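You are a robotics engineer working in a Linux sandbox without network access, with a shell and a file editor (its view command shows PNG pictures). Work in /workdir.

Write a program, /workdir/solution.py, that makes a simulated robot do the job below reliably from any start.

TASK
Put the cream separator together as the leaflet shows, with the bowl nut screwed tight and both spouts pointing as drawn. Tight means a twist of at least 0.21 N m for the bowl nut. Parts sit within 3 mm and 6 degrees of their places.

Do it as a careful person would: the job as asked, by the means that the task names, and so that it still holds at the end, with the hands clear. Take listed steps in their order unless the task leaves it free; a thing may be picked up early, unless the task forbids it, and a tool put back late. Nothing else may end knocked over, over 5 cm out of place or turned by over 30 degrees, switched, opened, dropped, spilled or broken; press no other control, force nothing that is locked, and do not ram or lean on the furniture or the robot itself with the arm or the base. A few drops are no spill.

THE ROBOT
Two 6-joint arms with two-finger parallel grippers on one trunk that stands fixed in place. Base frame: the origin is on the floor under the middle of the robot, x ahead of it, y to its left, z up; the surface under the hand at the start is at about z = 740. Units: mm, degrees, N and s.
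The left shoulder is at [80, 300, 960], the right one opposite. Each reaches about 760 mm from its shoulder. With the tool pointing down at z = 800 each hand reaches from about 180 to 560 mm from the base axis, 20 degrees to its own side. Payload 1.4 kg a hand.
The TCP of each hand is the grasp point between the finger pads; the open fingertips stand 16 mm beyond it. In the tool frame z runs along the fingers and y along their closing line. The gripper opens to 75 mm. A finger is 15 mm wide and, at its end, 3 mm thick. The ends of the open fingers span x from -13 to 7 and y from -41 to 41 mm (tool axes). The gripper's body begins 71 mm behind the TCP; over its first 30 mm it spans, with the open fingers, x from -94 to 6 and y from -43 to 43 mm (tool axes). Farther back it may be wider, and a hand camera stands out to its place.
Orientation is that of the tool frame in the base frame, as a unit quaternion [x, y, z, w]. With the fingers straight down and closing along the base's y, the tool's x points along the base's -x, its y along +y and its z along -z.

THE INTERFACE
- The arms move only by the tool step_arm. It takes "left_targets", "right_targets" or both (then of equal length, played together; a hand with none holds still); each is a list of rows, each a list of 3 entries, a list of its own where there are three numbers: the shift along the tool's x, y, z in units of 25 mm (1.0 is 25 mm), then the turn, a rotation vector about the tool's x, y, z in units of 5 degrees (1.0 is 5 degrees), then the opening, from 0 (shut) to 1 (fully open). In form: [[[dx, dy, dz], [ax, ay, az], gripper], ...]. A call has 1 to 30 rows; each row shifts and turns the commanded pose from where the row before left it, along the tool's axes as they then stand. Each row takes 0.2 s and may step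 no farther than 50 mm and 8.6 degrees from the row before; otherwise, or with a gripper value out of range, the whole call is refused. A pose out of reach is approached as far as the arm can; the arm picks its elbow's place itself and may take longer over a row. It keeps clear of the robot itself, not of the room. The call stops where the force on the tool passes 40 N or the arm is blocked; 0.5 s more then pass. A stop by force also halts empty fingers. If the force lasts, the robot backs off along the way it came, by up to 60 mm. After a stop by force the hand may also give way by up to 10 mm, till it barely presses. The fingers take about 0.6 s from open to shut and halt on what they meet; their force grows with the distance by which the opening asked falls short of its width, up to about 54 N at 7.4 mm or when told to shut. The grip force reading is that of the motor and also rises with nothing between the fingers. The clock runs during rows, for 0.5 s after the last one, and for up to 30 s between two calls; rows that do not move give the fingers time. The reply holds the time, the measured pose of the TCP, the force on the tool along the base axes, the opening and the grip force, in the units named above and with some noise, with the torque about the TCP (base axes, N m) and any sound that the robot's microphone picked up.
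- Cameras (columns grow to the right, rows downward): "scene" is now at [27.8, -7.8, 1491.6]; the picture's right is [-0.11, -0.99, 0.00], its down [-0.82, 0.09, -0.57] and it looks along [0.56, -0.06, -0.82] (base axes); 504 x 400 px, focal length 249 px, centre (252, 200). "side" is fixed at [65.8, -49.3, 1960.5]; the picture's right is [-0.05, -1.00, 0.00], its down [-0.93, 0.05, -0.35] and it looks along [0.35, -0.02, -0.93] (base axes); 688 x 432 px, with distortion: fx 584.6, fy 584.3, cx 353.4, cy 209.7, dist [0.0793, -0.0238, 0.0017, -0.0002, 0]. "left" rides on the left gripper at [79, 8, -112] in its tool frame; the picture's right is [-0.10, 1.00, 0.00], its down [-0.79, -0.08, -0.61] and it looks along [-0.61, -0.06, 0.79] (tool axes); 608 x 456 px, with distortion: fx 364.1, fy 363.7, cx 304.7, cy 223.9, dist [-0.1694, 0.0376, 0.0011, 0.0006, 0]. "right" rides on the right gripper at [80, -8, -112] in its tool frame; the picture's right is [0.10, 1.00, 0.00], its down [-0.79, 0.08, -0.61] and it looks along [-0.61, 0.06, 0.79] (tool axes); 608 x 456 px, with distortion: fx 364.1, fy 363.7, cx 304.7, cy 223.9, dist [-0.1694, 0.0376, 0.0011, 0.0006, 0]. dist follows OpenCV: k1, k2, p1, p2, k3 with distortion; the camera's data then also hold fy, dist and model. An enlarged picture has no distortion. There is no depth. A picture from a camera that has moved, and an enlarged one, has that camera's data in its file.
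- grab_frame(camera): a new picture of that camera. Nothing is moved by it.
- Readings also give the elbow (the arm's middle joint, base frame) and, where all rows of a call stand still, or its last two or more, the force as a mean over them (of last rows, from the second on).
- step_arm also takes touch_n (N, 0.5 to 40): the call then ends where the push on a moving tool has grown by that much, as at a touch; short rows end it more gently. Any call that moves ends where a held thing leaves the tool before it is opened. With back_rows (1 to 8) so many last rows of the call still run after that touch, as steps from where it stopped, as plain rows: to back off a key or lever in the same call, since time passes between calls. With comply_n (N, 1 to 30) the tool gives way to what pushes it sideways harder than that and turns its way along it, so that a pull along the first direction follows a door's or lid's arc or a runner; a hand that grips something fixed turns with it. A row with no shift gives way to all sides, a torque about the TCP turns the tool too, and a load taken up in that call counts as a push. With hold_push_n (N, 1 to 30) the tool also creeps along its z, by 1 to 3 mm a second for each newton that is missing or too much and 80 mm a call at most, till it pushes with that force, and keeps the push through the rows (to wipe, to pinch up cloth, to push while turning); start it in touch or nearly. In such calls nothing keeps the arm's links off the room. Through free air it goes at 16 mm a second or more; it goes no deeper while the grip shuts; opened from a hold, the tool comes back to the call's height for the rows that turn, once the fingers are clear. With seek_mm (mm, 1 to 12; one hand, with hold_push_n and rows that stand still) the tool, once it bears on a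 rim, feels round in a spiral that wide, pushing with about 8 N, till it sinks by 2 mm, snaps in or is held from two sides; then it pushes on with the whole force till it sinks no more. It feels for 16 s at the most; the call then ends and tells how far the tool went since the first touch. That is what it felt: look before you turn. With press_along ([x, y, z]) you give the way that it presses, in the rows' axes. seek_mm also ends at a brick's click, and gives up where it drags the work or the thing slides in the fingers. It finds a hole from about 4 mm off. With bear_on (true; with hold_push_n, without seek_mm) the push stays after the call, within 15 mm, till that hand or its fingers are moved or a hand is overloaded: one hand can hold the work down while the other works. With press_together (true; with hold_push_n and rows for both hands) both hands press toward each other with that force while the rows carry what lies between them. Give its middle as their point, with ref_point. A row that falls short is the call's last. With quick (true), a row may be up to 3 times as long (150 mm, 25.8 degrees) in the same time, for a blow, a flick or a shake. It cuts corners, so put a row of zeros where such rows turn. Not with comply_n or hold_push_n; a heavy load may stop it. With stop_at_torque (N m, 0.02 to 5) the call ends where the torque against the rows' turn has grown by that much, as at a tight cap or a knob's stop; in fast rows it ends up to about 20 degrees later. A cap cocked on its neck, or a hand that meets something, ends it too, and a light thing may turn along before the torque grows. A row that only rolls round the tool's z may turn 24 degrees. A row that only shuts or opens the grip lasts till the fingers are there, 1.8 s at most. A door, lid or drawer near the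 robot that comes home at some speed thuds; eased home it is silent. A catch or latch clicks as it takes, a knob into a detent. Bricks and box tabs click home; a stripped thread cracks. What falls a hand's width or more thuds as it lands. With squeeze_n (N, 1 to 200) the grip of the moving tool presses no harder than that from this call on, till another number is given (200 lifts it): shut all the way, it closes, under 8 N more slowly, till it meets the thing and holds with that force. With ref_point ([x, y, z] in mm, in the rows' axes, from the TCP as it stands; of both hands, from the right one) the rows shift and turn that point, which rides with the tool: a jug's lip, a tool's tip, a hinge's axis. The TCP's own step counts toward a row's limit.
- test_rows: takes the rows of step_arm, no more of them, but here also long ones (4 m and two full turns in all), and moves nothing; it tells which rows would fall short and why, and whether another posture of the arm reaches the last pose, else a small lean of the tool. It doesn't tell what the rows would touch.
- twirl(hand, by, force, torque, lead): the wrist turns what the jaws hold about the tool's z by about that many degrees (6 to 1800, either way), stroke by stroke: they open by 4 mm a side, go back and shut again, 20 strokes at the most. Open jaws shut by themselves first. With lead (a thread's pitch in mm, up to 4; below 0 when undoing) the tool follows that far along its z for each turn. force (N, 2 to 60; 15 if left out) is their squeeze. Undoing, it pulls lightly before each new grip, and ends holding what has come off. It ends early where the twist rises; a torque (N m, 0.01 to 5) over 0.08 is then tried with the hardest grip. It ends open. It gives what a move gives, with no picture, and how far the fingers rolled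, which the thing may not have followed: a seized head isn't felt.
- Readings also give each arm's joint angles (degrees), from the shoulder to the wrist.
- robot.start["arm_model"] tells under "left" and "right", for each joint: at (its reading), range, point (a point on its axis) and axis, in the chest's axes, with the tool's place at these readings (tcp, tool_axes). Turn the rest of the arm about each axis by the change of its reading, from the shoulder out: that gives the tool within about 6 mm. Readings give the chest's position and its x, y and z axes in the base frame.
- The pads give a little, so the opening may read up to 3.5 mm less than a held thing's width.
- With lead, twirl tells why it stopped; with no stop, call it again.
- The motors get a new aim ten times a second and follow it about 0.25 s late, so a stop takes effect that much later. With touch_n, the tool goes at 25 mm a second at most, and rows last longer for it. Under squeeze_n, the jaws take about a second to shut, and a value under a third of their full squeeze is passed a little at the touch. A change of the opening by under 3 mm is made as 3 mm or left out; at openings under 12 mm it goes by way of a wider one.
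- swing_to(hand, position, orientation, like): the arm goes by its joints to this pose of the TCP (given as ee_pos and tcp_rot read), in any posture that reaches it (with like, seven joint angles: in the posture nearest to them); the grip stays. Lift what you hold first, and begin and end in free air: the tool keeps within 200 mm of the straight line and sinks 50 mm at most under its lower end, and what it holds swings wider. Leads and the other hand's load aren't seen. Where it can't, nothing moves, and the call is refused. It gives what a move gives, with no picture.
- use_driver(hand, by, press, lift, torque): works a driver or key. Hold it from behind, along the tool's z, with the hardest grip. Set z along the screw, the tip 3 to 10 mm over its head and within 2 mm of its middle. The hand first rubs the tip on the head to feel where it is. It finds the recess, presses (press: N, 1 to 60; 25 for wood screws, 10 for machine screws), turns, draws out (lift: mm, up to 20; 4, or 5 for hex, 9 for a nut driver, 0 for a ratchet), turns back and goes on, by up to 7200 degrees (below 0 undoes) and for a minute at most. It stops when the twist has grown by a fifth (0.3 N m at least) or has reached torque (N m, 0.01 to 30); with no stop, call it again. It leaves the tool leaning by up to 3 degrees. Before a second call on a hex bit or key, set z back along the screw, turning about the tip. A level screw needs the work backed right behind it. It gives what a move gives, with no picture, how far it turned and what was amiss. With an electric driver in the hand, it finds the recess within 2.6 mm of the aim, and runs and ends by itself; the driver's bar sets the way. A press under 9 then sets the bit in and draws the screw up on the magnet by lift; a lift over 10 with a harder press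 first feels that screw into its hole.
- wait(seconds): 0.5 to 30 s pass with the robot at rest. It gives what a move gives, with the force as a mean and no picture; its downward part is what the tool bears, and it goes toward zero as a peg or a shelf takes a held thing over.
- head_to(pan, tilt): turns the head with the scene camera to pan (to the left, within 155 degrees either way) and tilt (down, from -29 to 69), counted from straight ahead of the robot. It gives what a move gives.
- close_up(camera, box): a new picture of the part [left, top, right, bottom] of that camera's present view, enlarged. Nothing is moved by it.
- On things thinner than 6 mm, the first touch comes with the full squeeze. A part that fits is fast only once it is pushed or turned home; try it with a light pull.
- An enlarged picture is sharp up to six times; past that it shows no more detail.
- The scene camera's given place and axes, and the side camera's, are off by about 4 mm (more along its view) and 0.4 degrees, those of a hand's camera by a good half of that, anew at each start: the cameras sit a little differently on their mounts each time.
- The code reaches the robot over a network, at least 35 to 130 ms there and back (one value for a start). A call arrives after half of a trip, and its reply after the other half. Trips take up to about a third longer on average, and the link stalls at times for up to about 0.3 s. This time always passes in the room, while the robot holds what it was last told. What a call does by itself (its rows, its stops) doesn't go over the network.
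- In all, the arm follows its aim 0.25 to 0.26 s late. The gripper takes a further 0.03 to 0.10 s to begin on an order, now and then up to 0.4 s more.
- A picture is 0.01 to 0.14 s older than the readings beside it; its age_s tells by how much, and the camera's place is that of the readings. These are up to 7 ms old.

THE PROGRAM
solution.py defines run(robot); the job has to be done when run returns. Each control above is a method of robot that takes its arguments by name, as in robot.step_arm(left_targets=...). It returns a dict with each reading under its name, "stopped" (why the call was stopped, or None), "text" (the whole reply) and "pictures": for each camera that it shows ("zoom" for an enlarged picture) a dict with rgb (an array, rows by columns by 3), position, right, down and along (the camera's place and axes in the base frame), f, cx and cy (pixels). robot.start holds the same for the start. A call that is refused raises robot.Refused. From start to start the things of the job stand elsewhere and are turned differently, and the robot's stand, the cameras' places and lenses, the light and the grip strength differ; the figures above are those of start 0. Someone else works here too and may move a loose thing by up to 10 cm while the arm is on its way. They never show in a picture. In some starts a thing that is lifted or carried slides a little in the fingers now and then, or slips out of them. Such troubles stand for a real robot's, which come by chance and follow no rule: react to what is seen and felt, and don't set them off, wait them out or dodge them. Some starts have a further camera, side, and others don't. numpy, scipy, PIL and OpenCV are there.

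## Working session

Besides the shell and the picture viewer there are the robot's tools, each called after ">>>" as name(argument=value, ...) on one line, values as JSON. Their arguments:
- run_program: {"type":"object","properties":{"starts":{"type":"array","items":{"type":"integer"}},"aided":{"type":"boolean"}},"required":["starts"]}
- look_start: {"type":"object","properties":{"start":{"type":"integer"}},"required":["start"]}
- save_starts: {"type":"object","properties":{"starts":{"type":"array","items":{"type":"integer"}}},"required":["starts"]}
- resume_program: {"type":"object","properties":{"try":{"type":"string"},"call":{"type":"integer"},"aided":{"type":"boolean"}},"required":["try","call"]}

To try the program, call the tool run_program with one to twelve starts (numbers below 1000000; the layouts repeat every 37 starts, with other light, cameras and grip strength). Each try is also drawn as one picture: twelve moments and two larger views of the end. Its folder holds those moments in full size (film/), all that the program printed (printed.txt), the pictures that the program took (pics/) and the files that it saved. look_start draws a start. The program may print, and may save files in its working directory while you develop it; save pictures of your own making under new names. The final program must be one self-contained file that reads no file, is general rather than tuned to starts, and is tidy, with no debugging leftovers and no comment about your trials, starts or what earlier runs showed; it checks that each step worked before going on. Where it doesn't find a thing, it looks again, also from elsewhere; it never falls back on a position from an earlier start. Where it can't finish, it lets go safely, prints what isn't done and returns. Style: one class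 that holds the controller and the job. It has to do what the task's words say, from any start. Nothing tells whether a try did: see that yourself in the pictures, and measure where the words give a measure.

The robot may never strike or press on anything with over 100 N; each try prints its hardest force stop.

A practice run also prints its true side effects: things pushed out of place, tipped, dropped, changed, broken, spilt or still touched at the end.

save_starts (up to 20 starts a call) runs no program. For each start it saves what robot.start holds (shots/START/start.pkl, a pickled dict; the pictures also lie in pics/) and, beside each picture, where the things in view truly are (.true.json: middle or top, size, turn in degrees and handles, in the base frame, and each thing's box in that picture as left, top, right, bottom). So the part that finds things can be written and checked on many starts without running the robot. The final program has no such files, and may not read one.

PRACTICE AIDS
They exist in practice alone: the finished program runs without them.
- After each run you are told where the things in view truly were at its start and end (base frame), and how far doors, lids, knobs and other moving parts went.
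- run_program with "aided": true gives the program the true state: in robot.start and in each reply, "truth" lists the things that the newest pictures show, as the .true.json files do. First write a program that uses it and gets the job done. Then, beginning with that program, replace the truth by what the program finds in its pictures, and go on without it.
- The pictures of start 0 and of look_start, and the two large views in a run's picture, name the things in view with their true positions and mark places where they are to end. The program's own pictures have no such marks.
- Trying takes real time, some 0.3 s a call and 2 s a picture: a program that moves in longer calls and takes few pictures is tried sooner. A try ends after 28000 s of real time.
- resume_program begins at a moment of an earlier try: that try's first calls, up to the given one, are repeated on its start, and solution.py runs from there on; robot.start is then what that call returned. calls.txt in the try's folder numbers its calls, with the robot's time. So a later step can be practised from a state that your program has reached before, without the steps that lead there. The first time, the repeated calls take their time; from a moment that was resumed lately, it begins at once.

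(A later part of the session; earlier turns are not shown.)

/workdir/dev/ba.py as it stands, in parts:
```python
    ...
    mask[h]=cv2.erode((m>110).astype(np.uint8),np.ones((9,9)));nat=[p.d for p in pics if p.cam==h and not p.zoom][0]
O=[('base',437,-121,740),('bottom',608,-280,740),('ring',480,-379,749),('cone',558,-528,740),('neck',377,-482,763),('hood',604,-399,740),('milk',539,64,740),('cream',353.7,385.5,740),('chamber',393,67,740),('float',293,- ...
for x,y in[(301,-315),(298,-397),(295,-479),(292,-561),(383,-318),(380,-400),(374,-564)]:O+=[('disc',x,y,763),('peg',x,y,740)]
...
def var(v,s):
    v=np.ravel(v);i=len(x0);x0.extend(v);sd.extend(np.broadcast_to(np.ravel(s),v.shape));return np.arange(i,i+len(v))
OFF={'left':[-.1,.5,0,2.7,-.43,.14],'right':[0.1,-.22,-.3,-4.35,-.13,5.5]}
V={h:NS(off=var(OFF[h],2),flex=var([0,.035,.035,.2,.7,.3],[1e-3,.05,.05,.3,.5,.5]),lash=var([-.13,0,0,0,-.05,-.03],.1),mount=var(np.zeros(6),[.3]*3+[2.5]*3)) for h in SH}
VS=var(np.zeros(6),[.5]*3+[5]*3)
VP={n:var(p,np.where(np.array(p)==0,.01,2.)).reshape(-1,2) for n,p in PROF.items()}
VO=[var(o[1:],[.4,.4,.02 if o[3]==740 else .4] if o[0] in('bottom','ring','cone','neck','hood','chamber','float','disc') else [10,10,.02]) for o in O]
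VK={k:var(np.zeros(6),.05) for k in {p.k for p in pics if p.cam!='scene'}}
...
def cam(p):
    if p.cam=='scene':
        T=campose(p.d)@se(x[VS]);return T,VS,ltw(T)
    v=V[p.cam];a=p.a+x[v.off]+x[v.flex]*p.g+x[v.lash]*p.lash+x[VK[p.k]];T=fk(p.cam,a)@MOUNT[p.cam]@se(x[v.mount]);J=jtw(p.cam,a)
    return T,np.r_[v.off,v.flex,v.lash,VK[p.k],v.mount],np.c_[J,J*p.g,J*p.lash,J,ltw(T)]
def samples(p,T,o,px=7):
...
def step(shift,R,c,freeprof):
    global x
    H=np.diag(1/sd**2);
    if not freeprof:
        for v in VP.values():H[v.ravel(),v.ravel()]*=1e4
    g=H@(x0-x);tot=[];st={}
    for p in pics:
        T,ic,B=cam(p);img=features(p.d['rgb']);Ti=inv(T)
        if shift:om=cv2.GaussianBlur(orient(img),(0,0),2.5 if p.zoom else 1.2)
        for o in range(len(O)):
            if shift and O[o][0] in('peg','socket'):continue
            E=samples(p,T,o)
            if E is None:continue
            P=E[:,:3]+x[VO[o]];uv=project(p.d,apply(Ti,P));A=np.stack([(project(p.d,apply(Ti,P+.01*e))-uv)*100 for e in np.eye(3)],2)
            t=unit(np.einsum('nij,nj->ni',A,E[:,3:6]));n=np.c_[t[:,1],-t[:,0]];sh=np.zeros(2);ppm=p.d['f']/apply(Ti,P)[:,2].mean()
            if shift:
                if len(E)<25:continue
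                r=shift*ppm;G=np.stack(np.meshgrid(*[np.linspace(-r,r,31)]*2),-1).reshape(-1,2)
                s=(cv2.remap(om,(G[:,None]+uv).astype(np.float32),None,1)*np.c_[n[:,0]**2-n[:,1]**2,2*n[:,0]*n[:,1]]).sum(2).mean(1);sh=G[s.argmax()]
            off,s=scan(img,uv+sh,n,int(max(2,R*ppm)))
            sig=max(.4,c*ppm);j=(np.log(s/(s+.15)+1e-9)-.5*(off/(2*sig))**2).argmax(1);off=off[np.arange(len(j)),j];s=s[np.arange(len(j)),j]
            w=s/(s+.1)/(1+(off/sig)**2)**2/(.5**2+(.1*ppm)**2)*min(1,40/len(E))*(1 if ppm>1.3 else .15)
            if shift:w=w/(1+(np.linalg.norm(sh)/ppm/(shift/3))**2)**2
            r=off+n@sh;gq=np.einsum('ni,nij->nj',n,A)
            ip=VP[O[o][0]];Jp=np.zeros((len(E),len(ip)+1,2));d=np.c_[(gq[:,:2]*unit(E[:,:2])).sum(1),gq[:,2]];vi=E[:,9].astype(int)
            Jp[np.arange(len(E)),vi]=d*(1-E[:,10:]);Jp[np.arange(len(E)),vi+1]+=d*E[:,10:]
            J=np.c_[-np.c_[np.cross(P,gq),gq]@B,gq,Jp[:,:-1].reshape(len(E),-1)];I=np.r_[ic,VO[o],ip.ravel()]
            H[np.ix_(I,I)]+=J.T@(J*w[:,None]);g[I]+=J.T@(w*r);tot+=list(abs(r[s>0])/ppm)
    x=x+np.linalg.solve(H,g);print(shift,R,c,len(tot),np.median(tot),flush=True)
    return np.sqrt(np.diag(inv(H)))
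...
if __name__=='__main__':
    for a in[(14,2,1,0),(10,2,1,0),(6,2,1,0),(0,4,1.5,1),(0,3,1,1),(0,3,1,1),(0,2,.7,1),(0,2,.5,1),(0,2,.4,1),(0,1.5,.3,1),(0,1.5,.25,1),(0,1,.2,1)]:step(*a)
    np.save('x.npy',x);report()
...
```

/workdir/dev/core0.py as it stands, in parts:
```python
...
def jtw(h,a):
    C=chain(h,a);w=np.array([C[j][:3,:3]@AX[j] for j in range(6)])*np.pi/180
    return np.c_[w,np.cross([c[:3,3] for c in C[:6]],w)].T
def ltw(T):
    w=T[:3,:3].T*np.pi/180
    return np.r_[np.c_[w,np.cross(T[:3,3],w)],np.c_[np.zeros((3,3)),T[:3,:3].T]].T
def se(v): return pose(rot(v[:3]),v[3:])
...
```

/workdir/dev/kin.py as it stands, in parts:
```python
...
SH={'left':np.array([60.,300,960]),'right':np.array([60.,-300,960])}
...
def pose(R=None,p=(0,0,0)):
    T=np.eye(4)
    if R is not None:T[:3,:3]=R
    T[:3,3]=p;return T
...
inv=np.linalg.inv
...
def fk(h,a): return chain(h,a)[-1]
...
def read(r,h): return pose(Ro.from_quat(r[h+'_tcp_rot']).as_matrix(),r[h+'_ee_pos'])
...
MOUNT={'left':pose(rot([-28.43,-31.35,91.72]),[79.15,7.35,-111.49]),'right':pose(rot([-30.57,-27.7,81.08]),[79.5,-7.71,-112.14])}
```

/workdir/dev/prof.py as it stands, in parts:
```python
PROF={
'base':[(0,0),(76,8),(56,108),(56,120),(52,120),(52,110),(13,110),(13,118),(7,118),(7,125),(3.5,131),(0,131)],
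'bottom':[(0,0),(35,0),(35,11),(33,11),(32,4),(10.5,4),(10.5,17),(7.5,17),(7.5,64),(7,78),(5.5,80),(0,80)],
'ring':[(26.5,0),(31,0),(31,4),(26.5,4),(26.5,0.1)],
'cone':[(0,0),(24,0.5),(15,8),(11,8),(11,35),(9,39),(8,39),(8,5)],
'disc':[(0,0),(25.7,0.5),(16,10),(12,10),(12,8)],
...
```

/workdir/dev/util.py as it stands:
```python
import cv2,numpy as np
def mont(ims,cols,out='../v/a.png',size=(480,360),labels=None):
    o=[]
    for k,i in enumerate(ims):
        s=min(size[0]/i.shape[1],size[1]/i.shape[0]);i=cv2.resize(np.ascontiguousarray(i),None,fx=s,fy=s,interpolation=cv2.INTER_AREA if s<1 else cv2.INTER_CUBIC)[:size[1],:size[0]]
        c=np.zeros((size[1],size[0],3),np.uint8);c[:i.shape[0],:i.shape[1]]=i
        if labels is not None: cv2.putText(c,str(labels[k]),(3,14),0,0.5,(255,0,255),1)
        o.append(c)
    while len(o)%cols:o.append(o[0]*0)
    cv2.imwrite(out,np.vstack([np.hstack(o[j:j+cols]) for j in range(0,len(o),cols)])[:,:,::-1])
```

View /workdir/v/a.png

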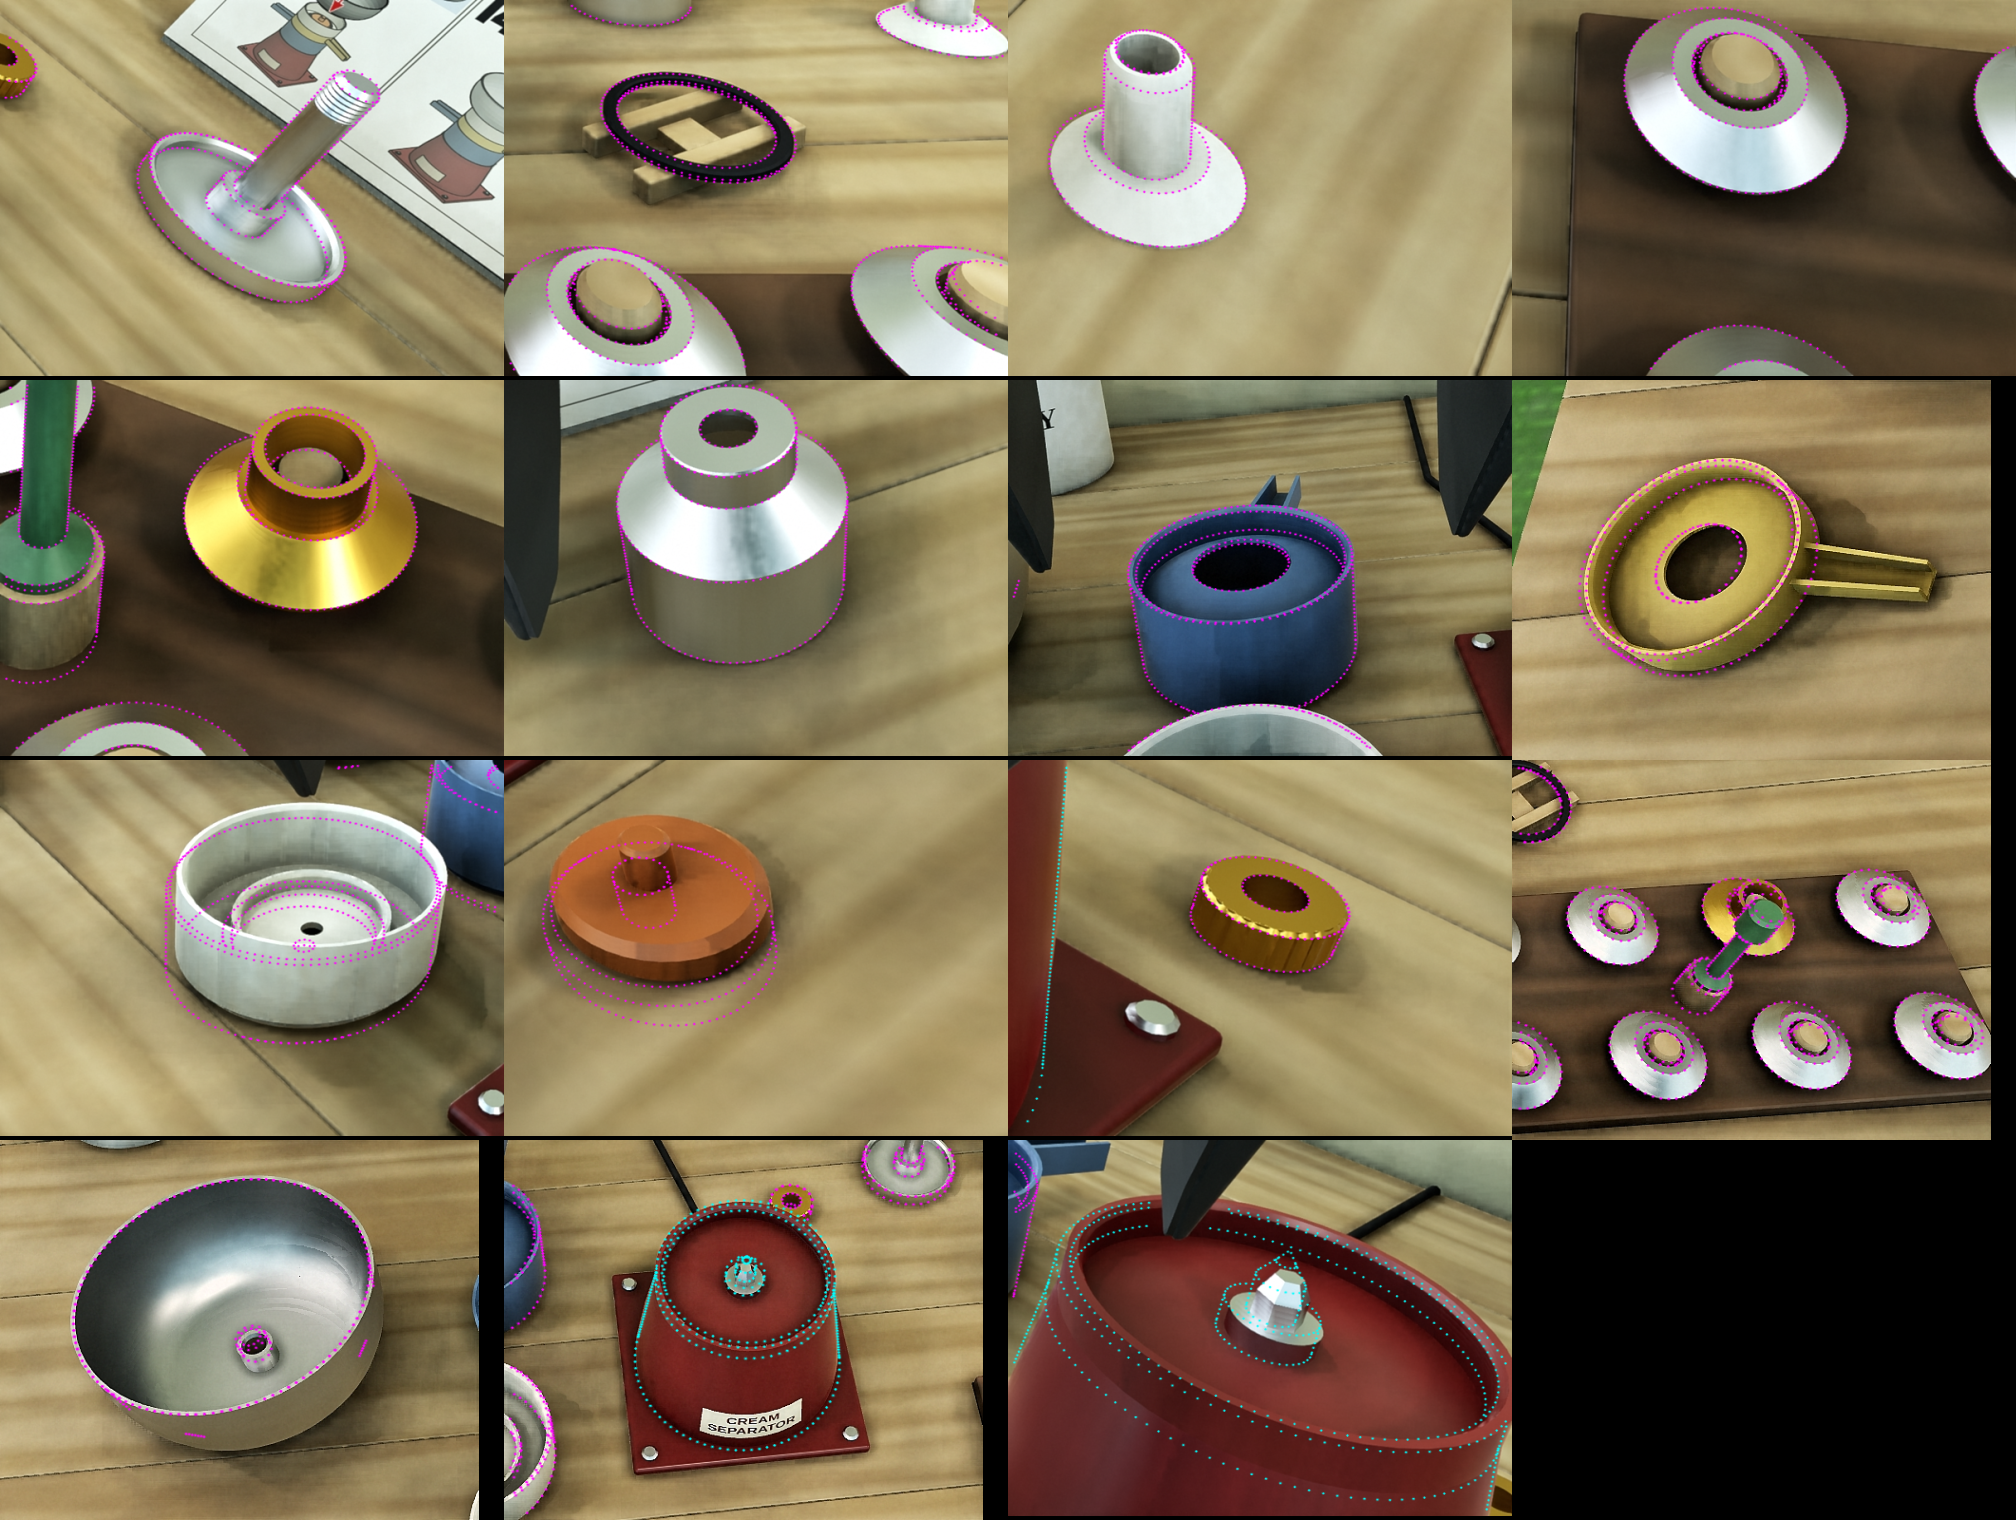

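```bash
cd /workdir/dev && python3 - <<'E'
s=open('ba.py').read()
s=s.replace("[.4,.4,.02 if o[3]==740 else .4]","[.03,.03,.002 if o[3]==740 else .03]").replace("[10,10,.02]","[10,10,.002]").replace("==0,.01,2.","==0,.002,2.")
s=s.replace("[1e-3,.05,.05,.3,.5,.5]","[1e-3,.005,.005,.03,.05,.05]").replace("off=var(OFF[h],2)","off=var(OFF[h],.5)")
s=s.replace("if shift:w=w/(1+(np.linalg.norm(sh)/ppm/(shift/3))**2)**2","if shift:w=w/(w.sum()+1e-3)*30/ppm**2/np.sqrt(1+(np.linalg.norm(sh)/ppm/1.)**2)/(1+(np.linalg.norm(sh)/ppm/(shift/2))**2)")
s=s.replace("[(14,2,1,0),(10,2,1,0),(6,2,1,0),","[(20,2,1,0),(16,2,1,0),(14,2,1,0),(12,2,1,0),(10,2,1,0),(10,2,1,0),(8,2,1,0),(8,3,1,1),(8,3,1,1),(6,2,1,1),(6,2,1,1),")
s=s.replace("('base',437,-121,740)","('base',446,-119,740)")
open('ba.py','w').write(s)
E
cat >> prof.py <<'E'
PROF['base']=[(0,0),(72,8),(56,106),(56,117),(52.5,117),(51.5,108),(12,108),(12,115),(6.2,115),(6.2,123),(2.8,129),(0,129)]
PROF['bottom']=[(0,0),(35,0),(35,10),(33.5,10),(32.5,3),(11,3),(11,16),(7,16),(7,64),(7,78),(5.5,80),(0,80)]
PROF['disc']=[(0,0),(26,1),(15.3,10),(11,10),(11,8)]
PROF['neck']=[(0,0),(26,1),(15.3,10),(13.4,10),(13.4,21),(11,21),(11,8)]
PROF['hood']=[(0,0),(31.3,0),(31.3,35),(17.5,47),(17.5,59),(7.3,59),(7.3,56)]
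PROF['nut']=[(0,0),(16,0),(16,11),(15,12),(7,12),(7,0)]
PROF['float']=[(0,0),(27,0),(29,2.5),(29,10),(26,13),(7,13),(7,25),(6,26),(0,26)]
PROF['plug']=[(0,0),(5,0),(6,14),(10,14),(10,16),(4.5,20),(4.5,64),(9,70),(9,90),(8,92),(0,92)]
PROF['socket']=[(12,12),(12,35),(7,35)]
PROF['peg']=[(9.5,12),(9.5,35),(7.5,38),(0,38)]
E
time OMP_NUM_THREADS=1 python3 ba.py
```

```text
20 2 1 125138 8.031122194597781
16 2 1 131189 1.9143902805312651
14 2 1 132584 1.1981402893409012
12 2 1 132542 1.026042955746926
10 2 1 132599 0.9630189199800607
10 2 1 132608 0.945986110807236
8 2 1 132546 0.9343688070877008
8 3 1 135779 0.9645799918803123
8 3 1 136228 0.7000090531181827
6 2 1 133123 0.6139945517212424
6 2 1 132409 0.5896380436018516
0 4 1.5 146741 0.6149431493163227
0 3 1 145286 0.5318961536118055
0 3 1 144414 0.5266696196855326
0 2 0.7 139406 0.4967769262696584
0 2 0.5 140383 0.49477355406006174
0 2 0.4 138960 0.5032303774348459
0 1.5 0.3 136353 0.5096556025649943
0 1.5 0.25 135423 0.5232818596377631
0 1 0.2 134466 0.5330203001098794
left {'off': array([ 0.38,  1.82, -2.48,  3.4 ,  0.19, -0.2 ]), 'flex': array([ 0.  , -0.  ,  0.03,  0.18,  0.66,  0.31]), 'lash': array([-0.13, -0.15,  0.04, -0.04,  0.11, -0.12]), 'mount': array([-0.24, -0.22, -0.11,  2.37, -2.39, -2.92])}
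right {'off': array([ 0.56, -3.32,  2.84, -4.36, -0.09,  5.29]), 'flex': array([0.  , 0.1 , 0.03, 0.11, 0.79, 0.29]), 'lash': array([-0.08,  0.08, -0.06,  0.07, -0.27,  0.  ]), 'mount': array([ 0.09, -0.47, -0.36,  2.31,  2.03, -7.39])}
[ -0.27  -0.2    0.2    5.99  -1.65 -12.49]
[('base', array([ 450.59, -120.69,  740.  ])), ('bottom', array([ 608.01, -279.97,  740.  ])), ('ring', array([ 480.03, -379.01,  749.  ])), ('cone', array([ 558.01, -527.98,  740.  ])), ('neck', array([ 377.  , -481.99,  763.  ])), ('hood', array([ 604.02, -398.96,  740.  ])), ('milk', array([539.17,  65.14, 740.  ])), ('cream', array([350.57, 394.52, 740.  ])), ('chamber', array([393.,  67., 740.])), ('float', array([ 292.96, -104.07,  740.  ])), ('nut', array([ 578.94, -182.17,  740.  ])), ('tank', array([544.51, 266.51, 740.  ])), ('plug', array([ 337.09, -438.63,  762.  ])), ('socket', array([ 336.94, -438.63,  740.  ])), ('disc', array([ 301.12, -315.09,  763.09])), ('peg', array([ 300.66, -314.87,  740.  ]))]
base (0.0,0.0) (71.6,8.3) (57.4,100.5) (57.0,112.2) (52.6,110.0) (52.4,100.3) (11.8,100.2) (12.2,106.1) (7.5,107.8) (5.5,116.1) (2.3,121.4) (-0.0,128.6)
bottom (0.0,0.0) (34.9,-0.0) (34.9,9.9) (35.0,9.5) (33.9,2.0) (10.7,3.9) (10.9,16.0) (6.9,16.0) (6.9,64.0) (6.8,76.6) (5.4,79.4) (0.0,80.0)
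ring (26.6,-0.0) (30.6,-0.0) (31.5,1.5) (28.0,5.9) (26.4,0.2)
cone (0.0,0.0) (24.4,-1.6) (13.0,7.9) (10.7,5.9) (10.7,33.8) (7.7,38.0) (7.2,37.4) (8.0,5.0)
disc (0.0,0.0) (26.1,1.0) (15.5,10.4) (11.0,10.4) (11.5,9.3)
neck (0.0,0.0) (26.1,0.6) (14.8,10.9) (13.7,9.5) (12.7,19.4) (11.7,19.7) (10.9,10.0)
hood (0.0,0.0) (31.5,0.0) (31.1,34.0) (17.1,46.4) (17.5,57.8) (7.2,58.5) (8.4,57.2)
nut (0.0,0.0) (15.6,0.0) (15.9,10.4) (15.9,10.5) (7.1,11.5) (7.7,0.0)
float (0.0,0.0) (26.1,0.0) (29.1,2.9) (29.1,9.9) (26.1,13.2) (6.9,13.0) (7.0,25.2) (6.8,24.9) (0.0,26.0)
milk (50.7,-0.0) (51.0,6.0) (56.2,6.6) (56.3,59.1) (52.5,57.3) (52.7,41.4) (23.6,54.4) (24.9,52.6)
cream (51.0,-0.0) (51.0,6.0) (58.7,5.3) (57.4,30.7) (53.7,30.0) (52.5,15.3) (22.0,18.1) (21.9,17.7)
chamber (0.0,0.0) (48.4,0.0) (51.0,6.0) (56.3,6.4) (56.4,42.7) (56.3,42.8) (53.1,9.3) (32.5,8.2) (34.3,18.5) (30.8,16.3) (31.2,9.0) (4.4,9.7) (4.3,9.5)
tank (0.0,0.0) (46.3,0.0) (55.0,8.7) (71.7,22.1) (81.5,45.2) (87.8,82.8) (87.7,83.0) (80.0,45.0) (70.0,24.0) (50.0,10.0) (7.5,9.8) (7.9,26.9) (5.1,27.1) (7.0,5.0)
plug (0.0,0.0) (5.0,0.0) (6.0,14.0) (9.9,14.1) (9.8,14.1) (4.5,18.4) (4.3,62.4) (8.7,67.5) (9.0,85.8) (9.0,85.8) (-0.0,91.9)
socket (12.0,13.9) (11.9,33.7) (7.0,35.0)
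peg (11.6,14.4) (10.2,33.3) (9.0,36.2) (0.0,38.0)
slack [0.13 0.08 0.07 0.06 0.14 0.05]
real	3m12.724s
user	3m14.629s
sys	0m1.370s
```

View /workdir/v/a.png

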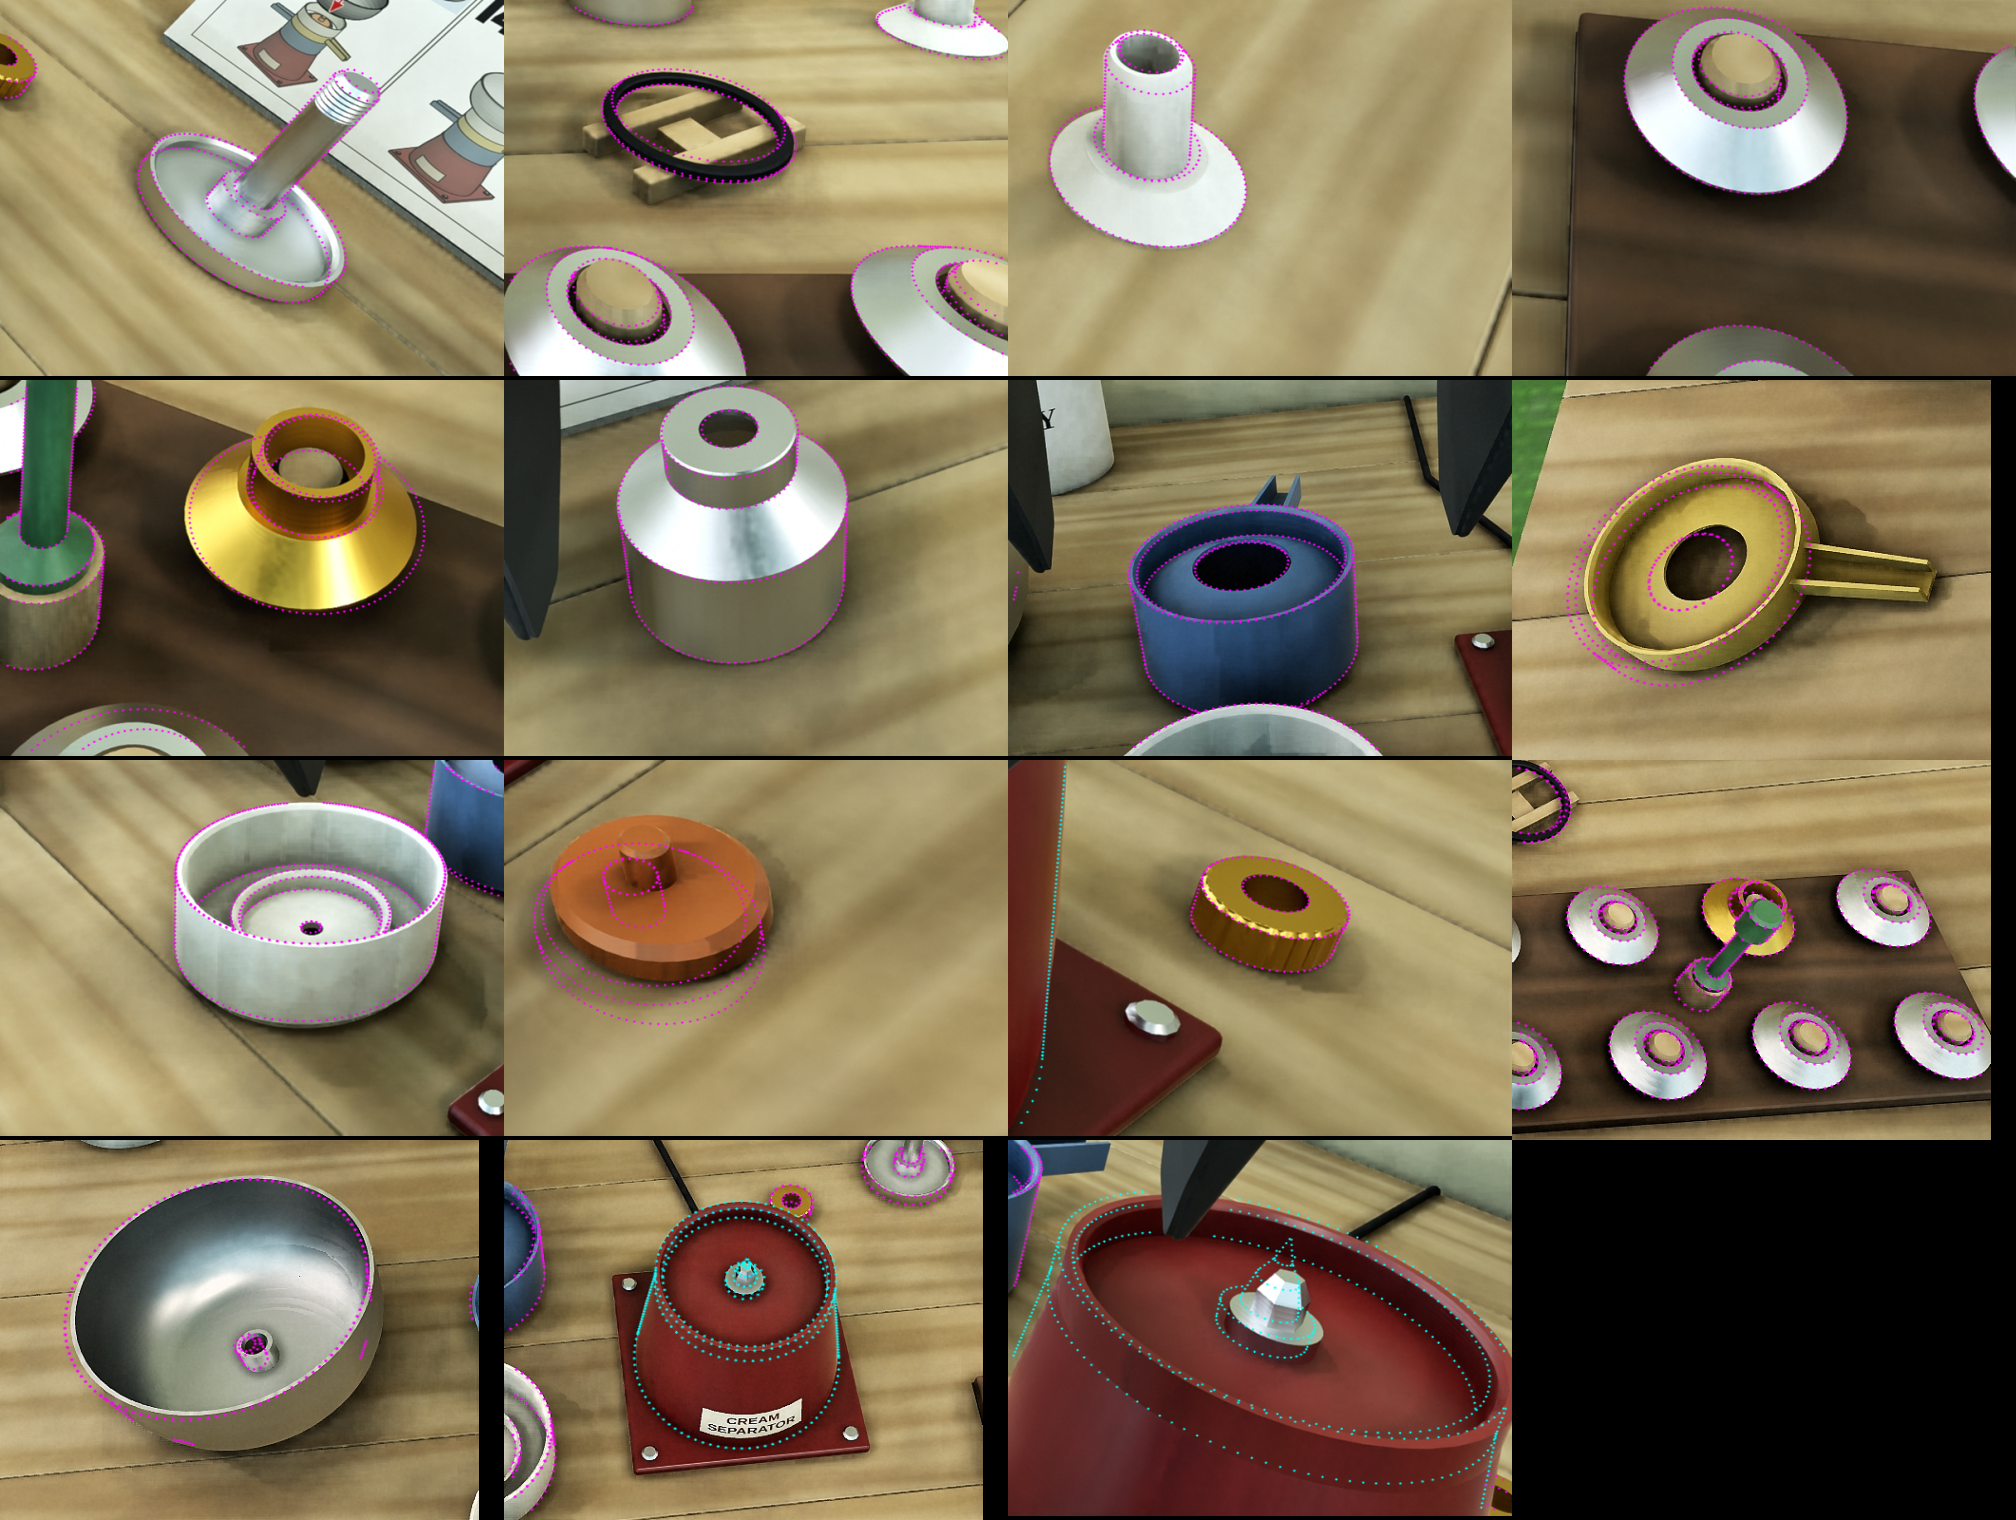

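```bash
cd /workdir/dev && python3 - <<'E'
s=open('ba.py').read()
s=s.replace("mount=var(np.zeros(6),[.3]*3+[2.5]*3))","mount=var([0,0,0,0,0,-3],[.3]*3+[2.5]*3),root=var([0,0,0,8 if h=='left' else -15,0,0],[.1]*3+[15]*3))")
s=s.replace("T=fk(p.cam,a)@MOUNT[p.cam]@se(x[v.mount]);J=jtw(p.cam,a)","S=pose(None,SH[p.cam]);T=S@se(x[v.root])@inv(S)@fk(p.cam,a)@MOUNT[p.cam]@se(x[v.mount]);J=jtw(p.cam,a);J[3:]+=np.cross(x[v.root][3:],J[:3].T).T")
s=s.replace("v.mount],np.c_[J,J*p.g,J*p.lash,J,ltw(T)]","v.mount,v.root],np.c_[J,J*p.g,J*p.lash,J,ltw(T),ltw(S)]")
s=s.replace("[.03,.03,.002 if o[3]==740 else .03]","[.2,.2,.002 if o[3]==740 else .2]")
open('ba.py','w').write(s)
E
time OMP_NUM_THREADS=1 python3 ba.py
```

```text
20 2 1 133292 3.3853099791091976
16 2 1 135022 0.9042358227728038
14 2 1 135052 0.8071998172175099
12 2 1 134965 0.7884076477605947
10 2 1 134900 0.7696345856813278
10 2 1 134361 0.7532827596313265
8 2 1 134180 0.7468853509786675
8 3 1 137000 0.7728691958958773
8 3 1 137815 0.449083078631868
6 2 1 134248 0.3689091039004906
6 2 1 133192 0.3411574384165147
0 4 1.5 147929 0.37113479147410805
0 3 1 146219 0.32752710622167797
0 3 1 146379 0.3131572629974706
0 2 0.7 141855 0.2954777238750843
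0 2 0.5 146632 0.29273089718826123
0 2 0.4 145850 0.2868900717879211
0 1.5 0.3 145172 0.2801441003035845
0 1.5 0.25 145754 0.2849842652643535
0 1 0.2 143013 0.28755438879849976
left {'off': array([-0.12,  0.26,  0.01,  2.83, -0.33,  0.16]), 'flex': array([0.  , 0.04, 0.03, 0.19, 0.7 , 0.3 ]), 'lash': array([-0.13, -0.04,  0.01, -0.02, -0.01, -0.03]), 'mount': array([-0.07,  0.08,  0.01, -0.67, -1.25, -3.93]), 'root': array([ 0.08, -0.82, -0.  , 12.36,  1.34, -2.83])}
right {'off': array([ 0.17, -0.25,  0.02, -4.84, -0.16,  5.57]), 'flex': array([0.  , 0.03, 0.04, 0.21, 0.72, 0.3 ]), 'lash': array([-0.12, -0.02, -0.02, -0.01, -0.03, -0.02]), 'mount': array([ 0.27, -0.08, -0.04, -0.43, -0.18, -3.65]), 'root': array([ -0.4 ,   0.17,   0.  , -18.28,   4.48,   3.83])}
[ -0.09  -0.12   0.19   4.83   1.34 -12.11]
[('base', array([ 450.14, -120.02,  740.  ])), ('bottom', array([ 608.02, -279.89,  740.  ])), ('ring', array([ 480.08, -379.22,  748.94])), ('cone', array([ 558.25, -527.95,  740.  ])), ('neck', array([ 376.99, -482.01,  763.01])), ('hood', array([ 604.15, -398.95,  740.  ])), ('milk', array([539.19,  64.24, 740.  ])), ('cream', array([354.14, 386.06, 740.  ])), ('chamber', array([393.16,  66.77, 740.  ])), ('float', array([ 293.06, -103.66,  740.  ])), ('nut', array([ 578.95, -182.2 ,  740.  ])), ('tank', array([545.39, 262.05, 740.  ])), ('plug', array([ 337.41, -439.59,  762.  ])), ('socket', array([ 337.47, -439.54,  740.  ])), ('disc', array([ 300.76, -315.09,  763.13])), ('peg', array([ 300.67, -315.01,  740.  ]))]
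base (0.0,0.0) (72.0,9.2) (57.3,100.1) (56.9,111.5) (52.5,109.4) (52.5,99.5) (12.0,99.6) (12.1,105.5) (6.8,106.4) (6.7,112.9) (2.0,120.9) (-0.0,126.3)
bottom (0.0,0.0) (34.8,0.0) (35.1,10.2) (35.0,10.2) (34.0,2.3) (11.0,4.3) (11.0,16.3) (7.0,16.3) (6.9,64.0) (6.9,76.8) (5.3,79.3) (0.0,80.0)
ring (26.6,-0.0) (30.9,-0.0) (31.5,1.3) (28.3,5.9) (26.4,0.3)
cone (0.0,0.0) (24.1,-0.1) (13.2,9.4) (10.6,7.5) (10.6,35.1) (8.3,38.8) (7.4,38.1) (8.0,5.0)
disc (0.0,0.0) (26.1,0.5) (15.5,9.7) (10.9,9.7) (10.9,9.7)
neck (0.0,0.0) (26.1,0.2) (15.5,9.6) (13.6,9.4) (13.6,20.3) (10.9,20.4) (8.6,12.6)
hood (0.0,0.0) (31.3,0.0) (31.4,34.2) (17.4,46.6) (17.6,57.8) (7.1,58.4) (8.3,57.6)
nut (0.0,0.0) (15.7,0.0) (15.9,10.2) (15.9,10.4) (7.2,11.3) (7.7,0.0)
float (0.0,0.0) (26.4,0.0) (28.9,2.6) (29.0,9.6) (26.0,12.7) (6.9,12.6) (7.0,24.6) (7.0,24.7) (0.0,26.0)
milk (50.8,-0.0) (51.0,6.0) (56.0,6.4) (56.1,58.4) (52.4,56.5) (52.6,40.8) (23.6,53.6) (25.2,51.4)
cream (50.4,-0.0) (51.0,6.0) (56.1,6.7) (56.3,33.5) (52.6,31.4) (52.6,15.6) (21.5,19.2) (21.6,18.1)
chamber (0.0,0.0) (48.0,0.0) (51.0,6.0) (56.1,6.6) (56.2,42.6) (56.2,42.6) (52.8,9.3) (32.1,8.6) (34.1,18.5) (30.6,16.3) (30.9,9.4) (4.4,9.6) (4.4,9.6)
tank (0.0,0.0) (45.6,0.0) (56.5,6.5) (73.3,21.2) (79.4,45.3) (85.2,84.3) (85.2,84.3) (80.0,45.0) (70.0,24.0) (50.0,10.0) (8.5,10.7) (7.6,29.4) (6.2,30.1) (7.0,5.0)
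plug (0.0,0.0) (5.0,0.0) (6.0,14.0) (10.1,12.7) (9.8,12.9) (4.6,16.8) (4.4,61.6) (8.6,65.3) (9.0,83.6) (9.0,83.7) (-0.0,91.8)
socket (12.1,11.6) (11.9,34.0) (7.0,35.0)
peg (11.2,13.4) (9.1,34.6) (9.0,35.0) (-0.0,37.9)
slack [0.04 0.02 0.02 0.02 0.03 0.02]
real	3m19.742s
user	3m20.641s
sys	0m1.740s
```

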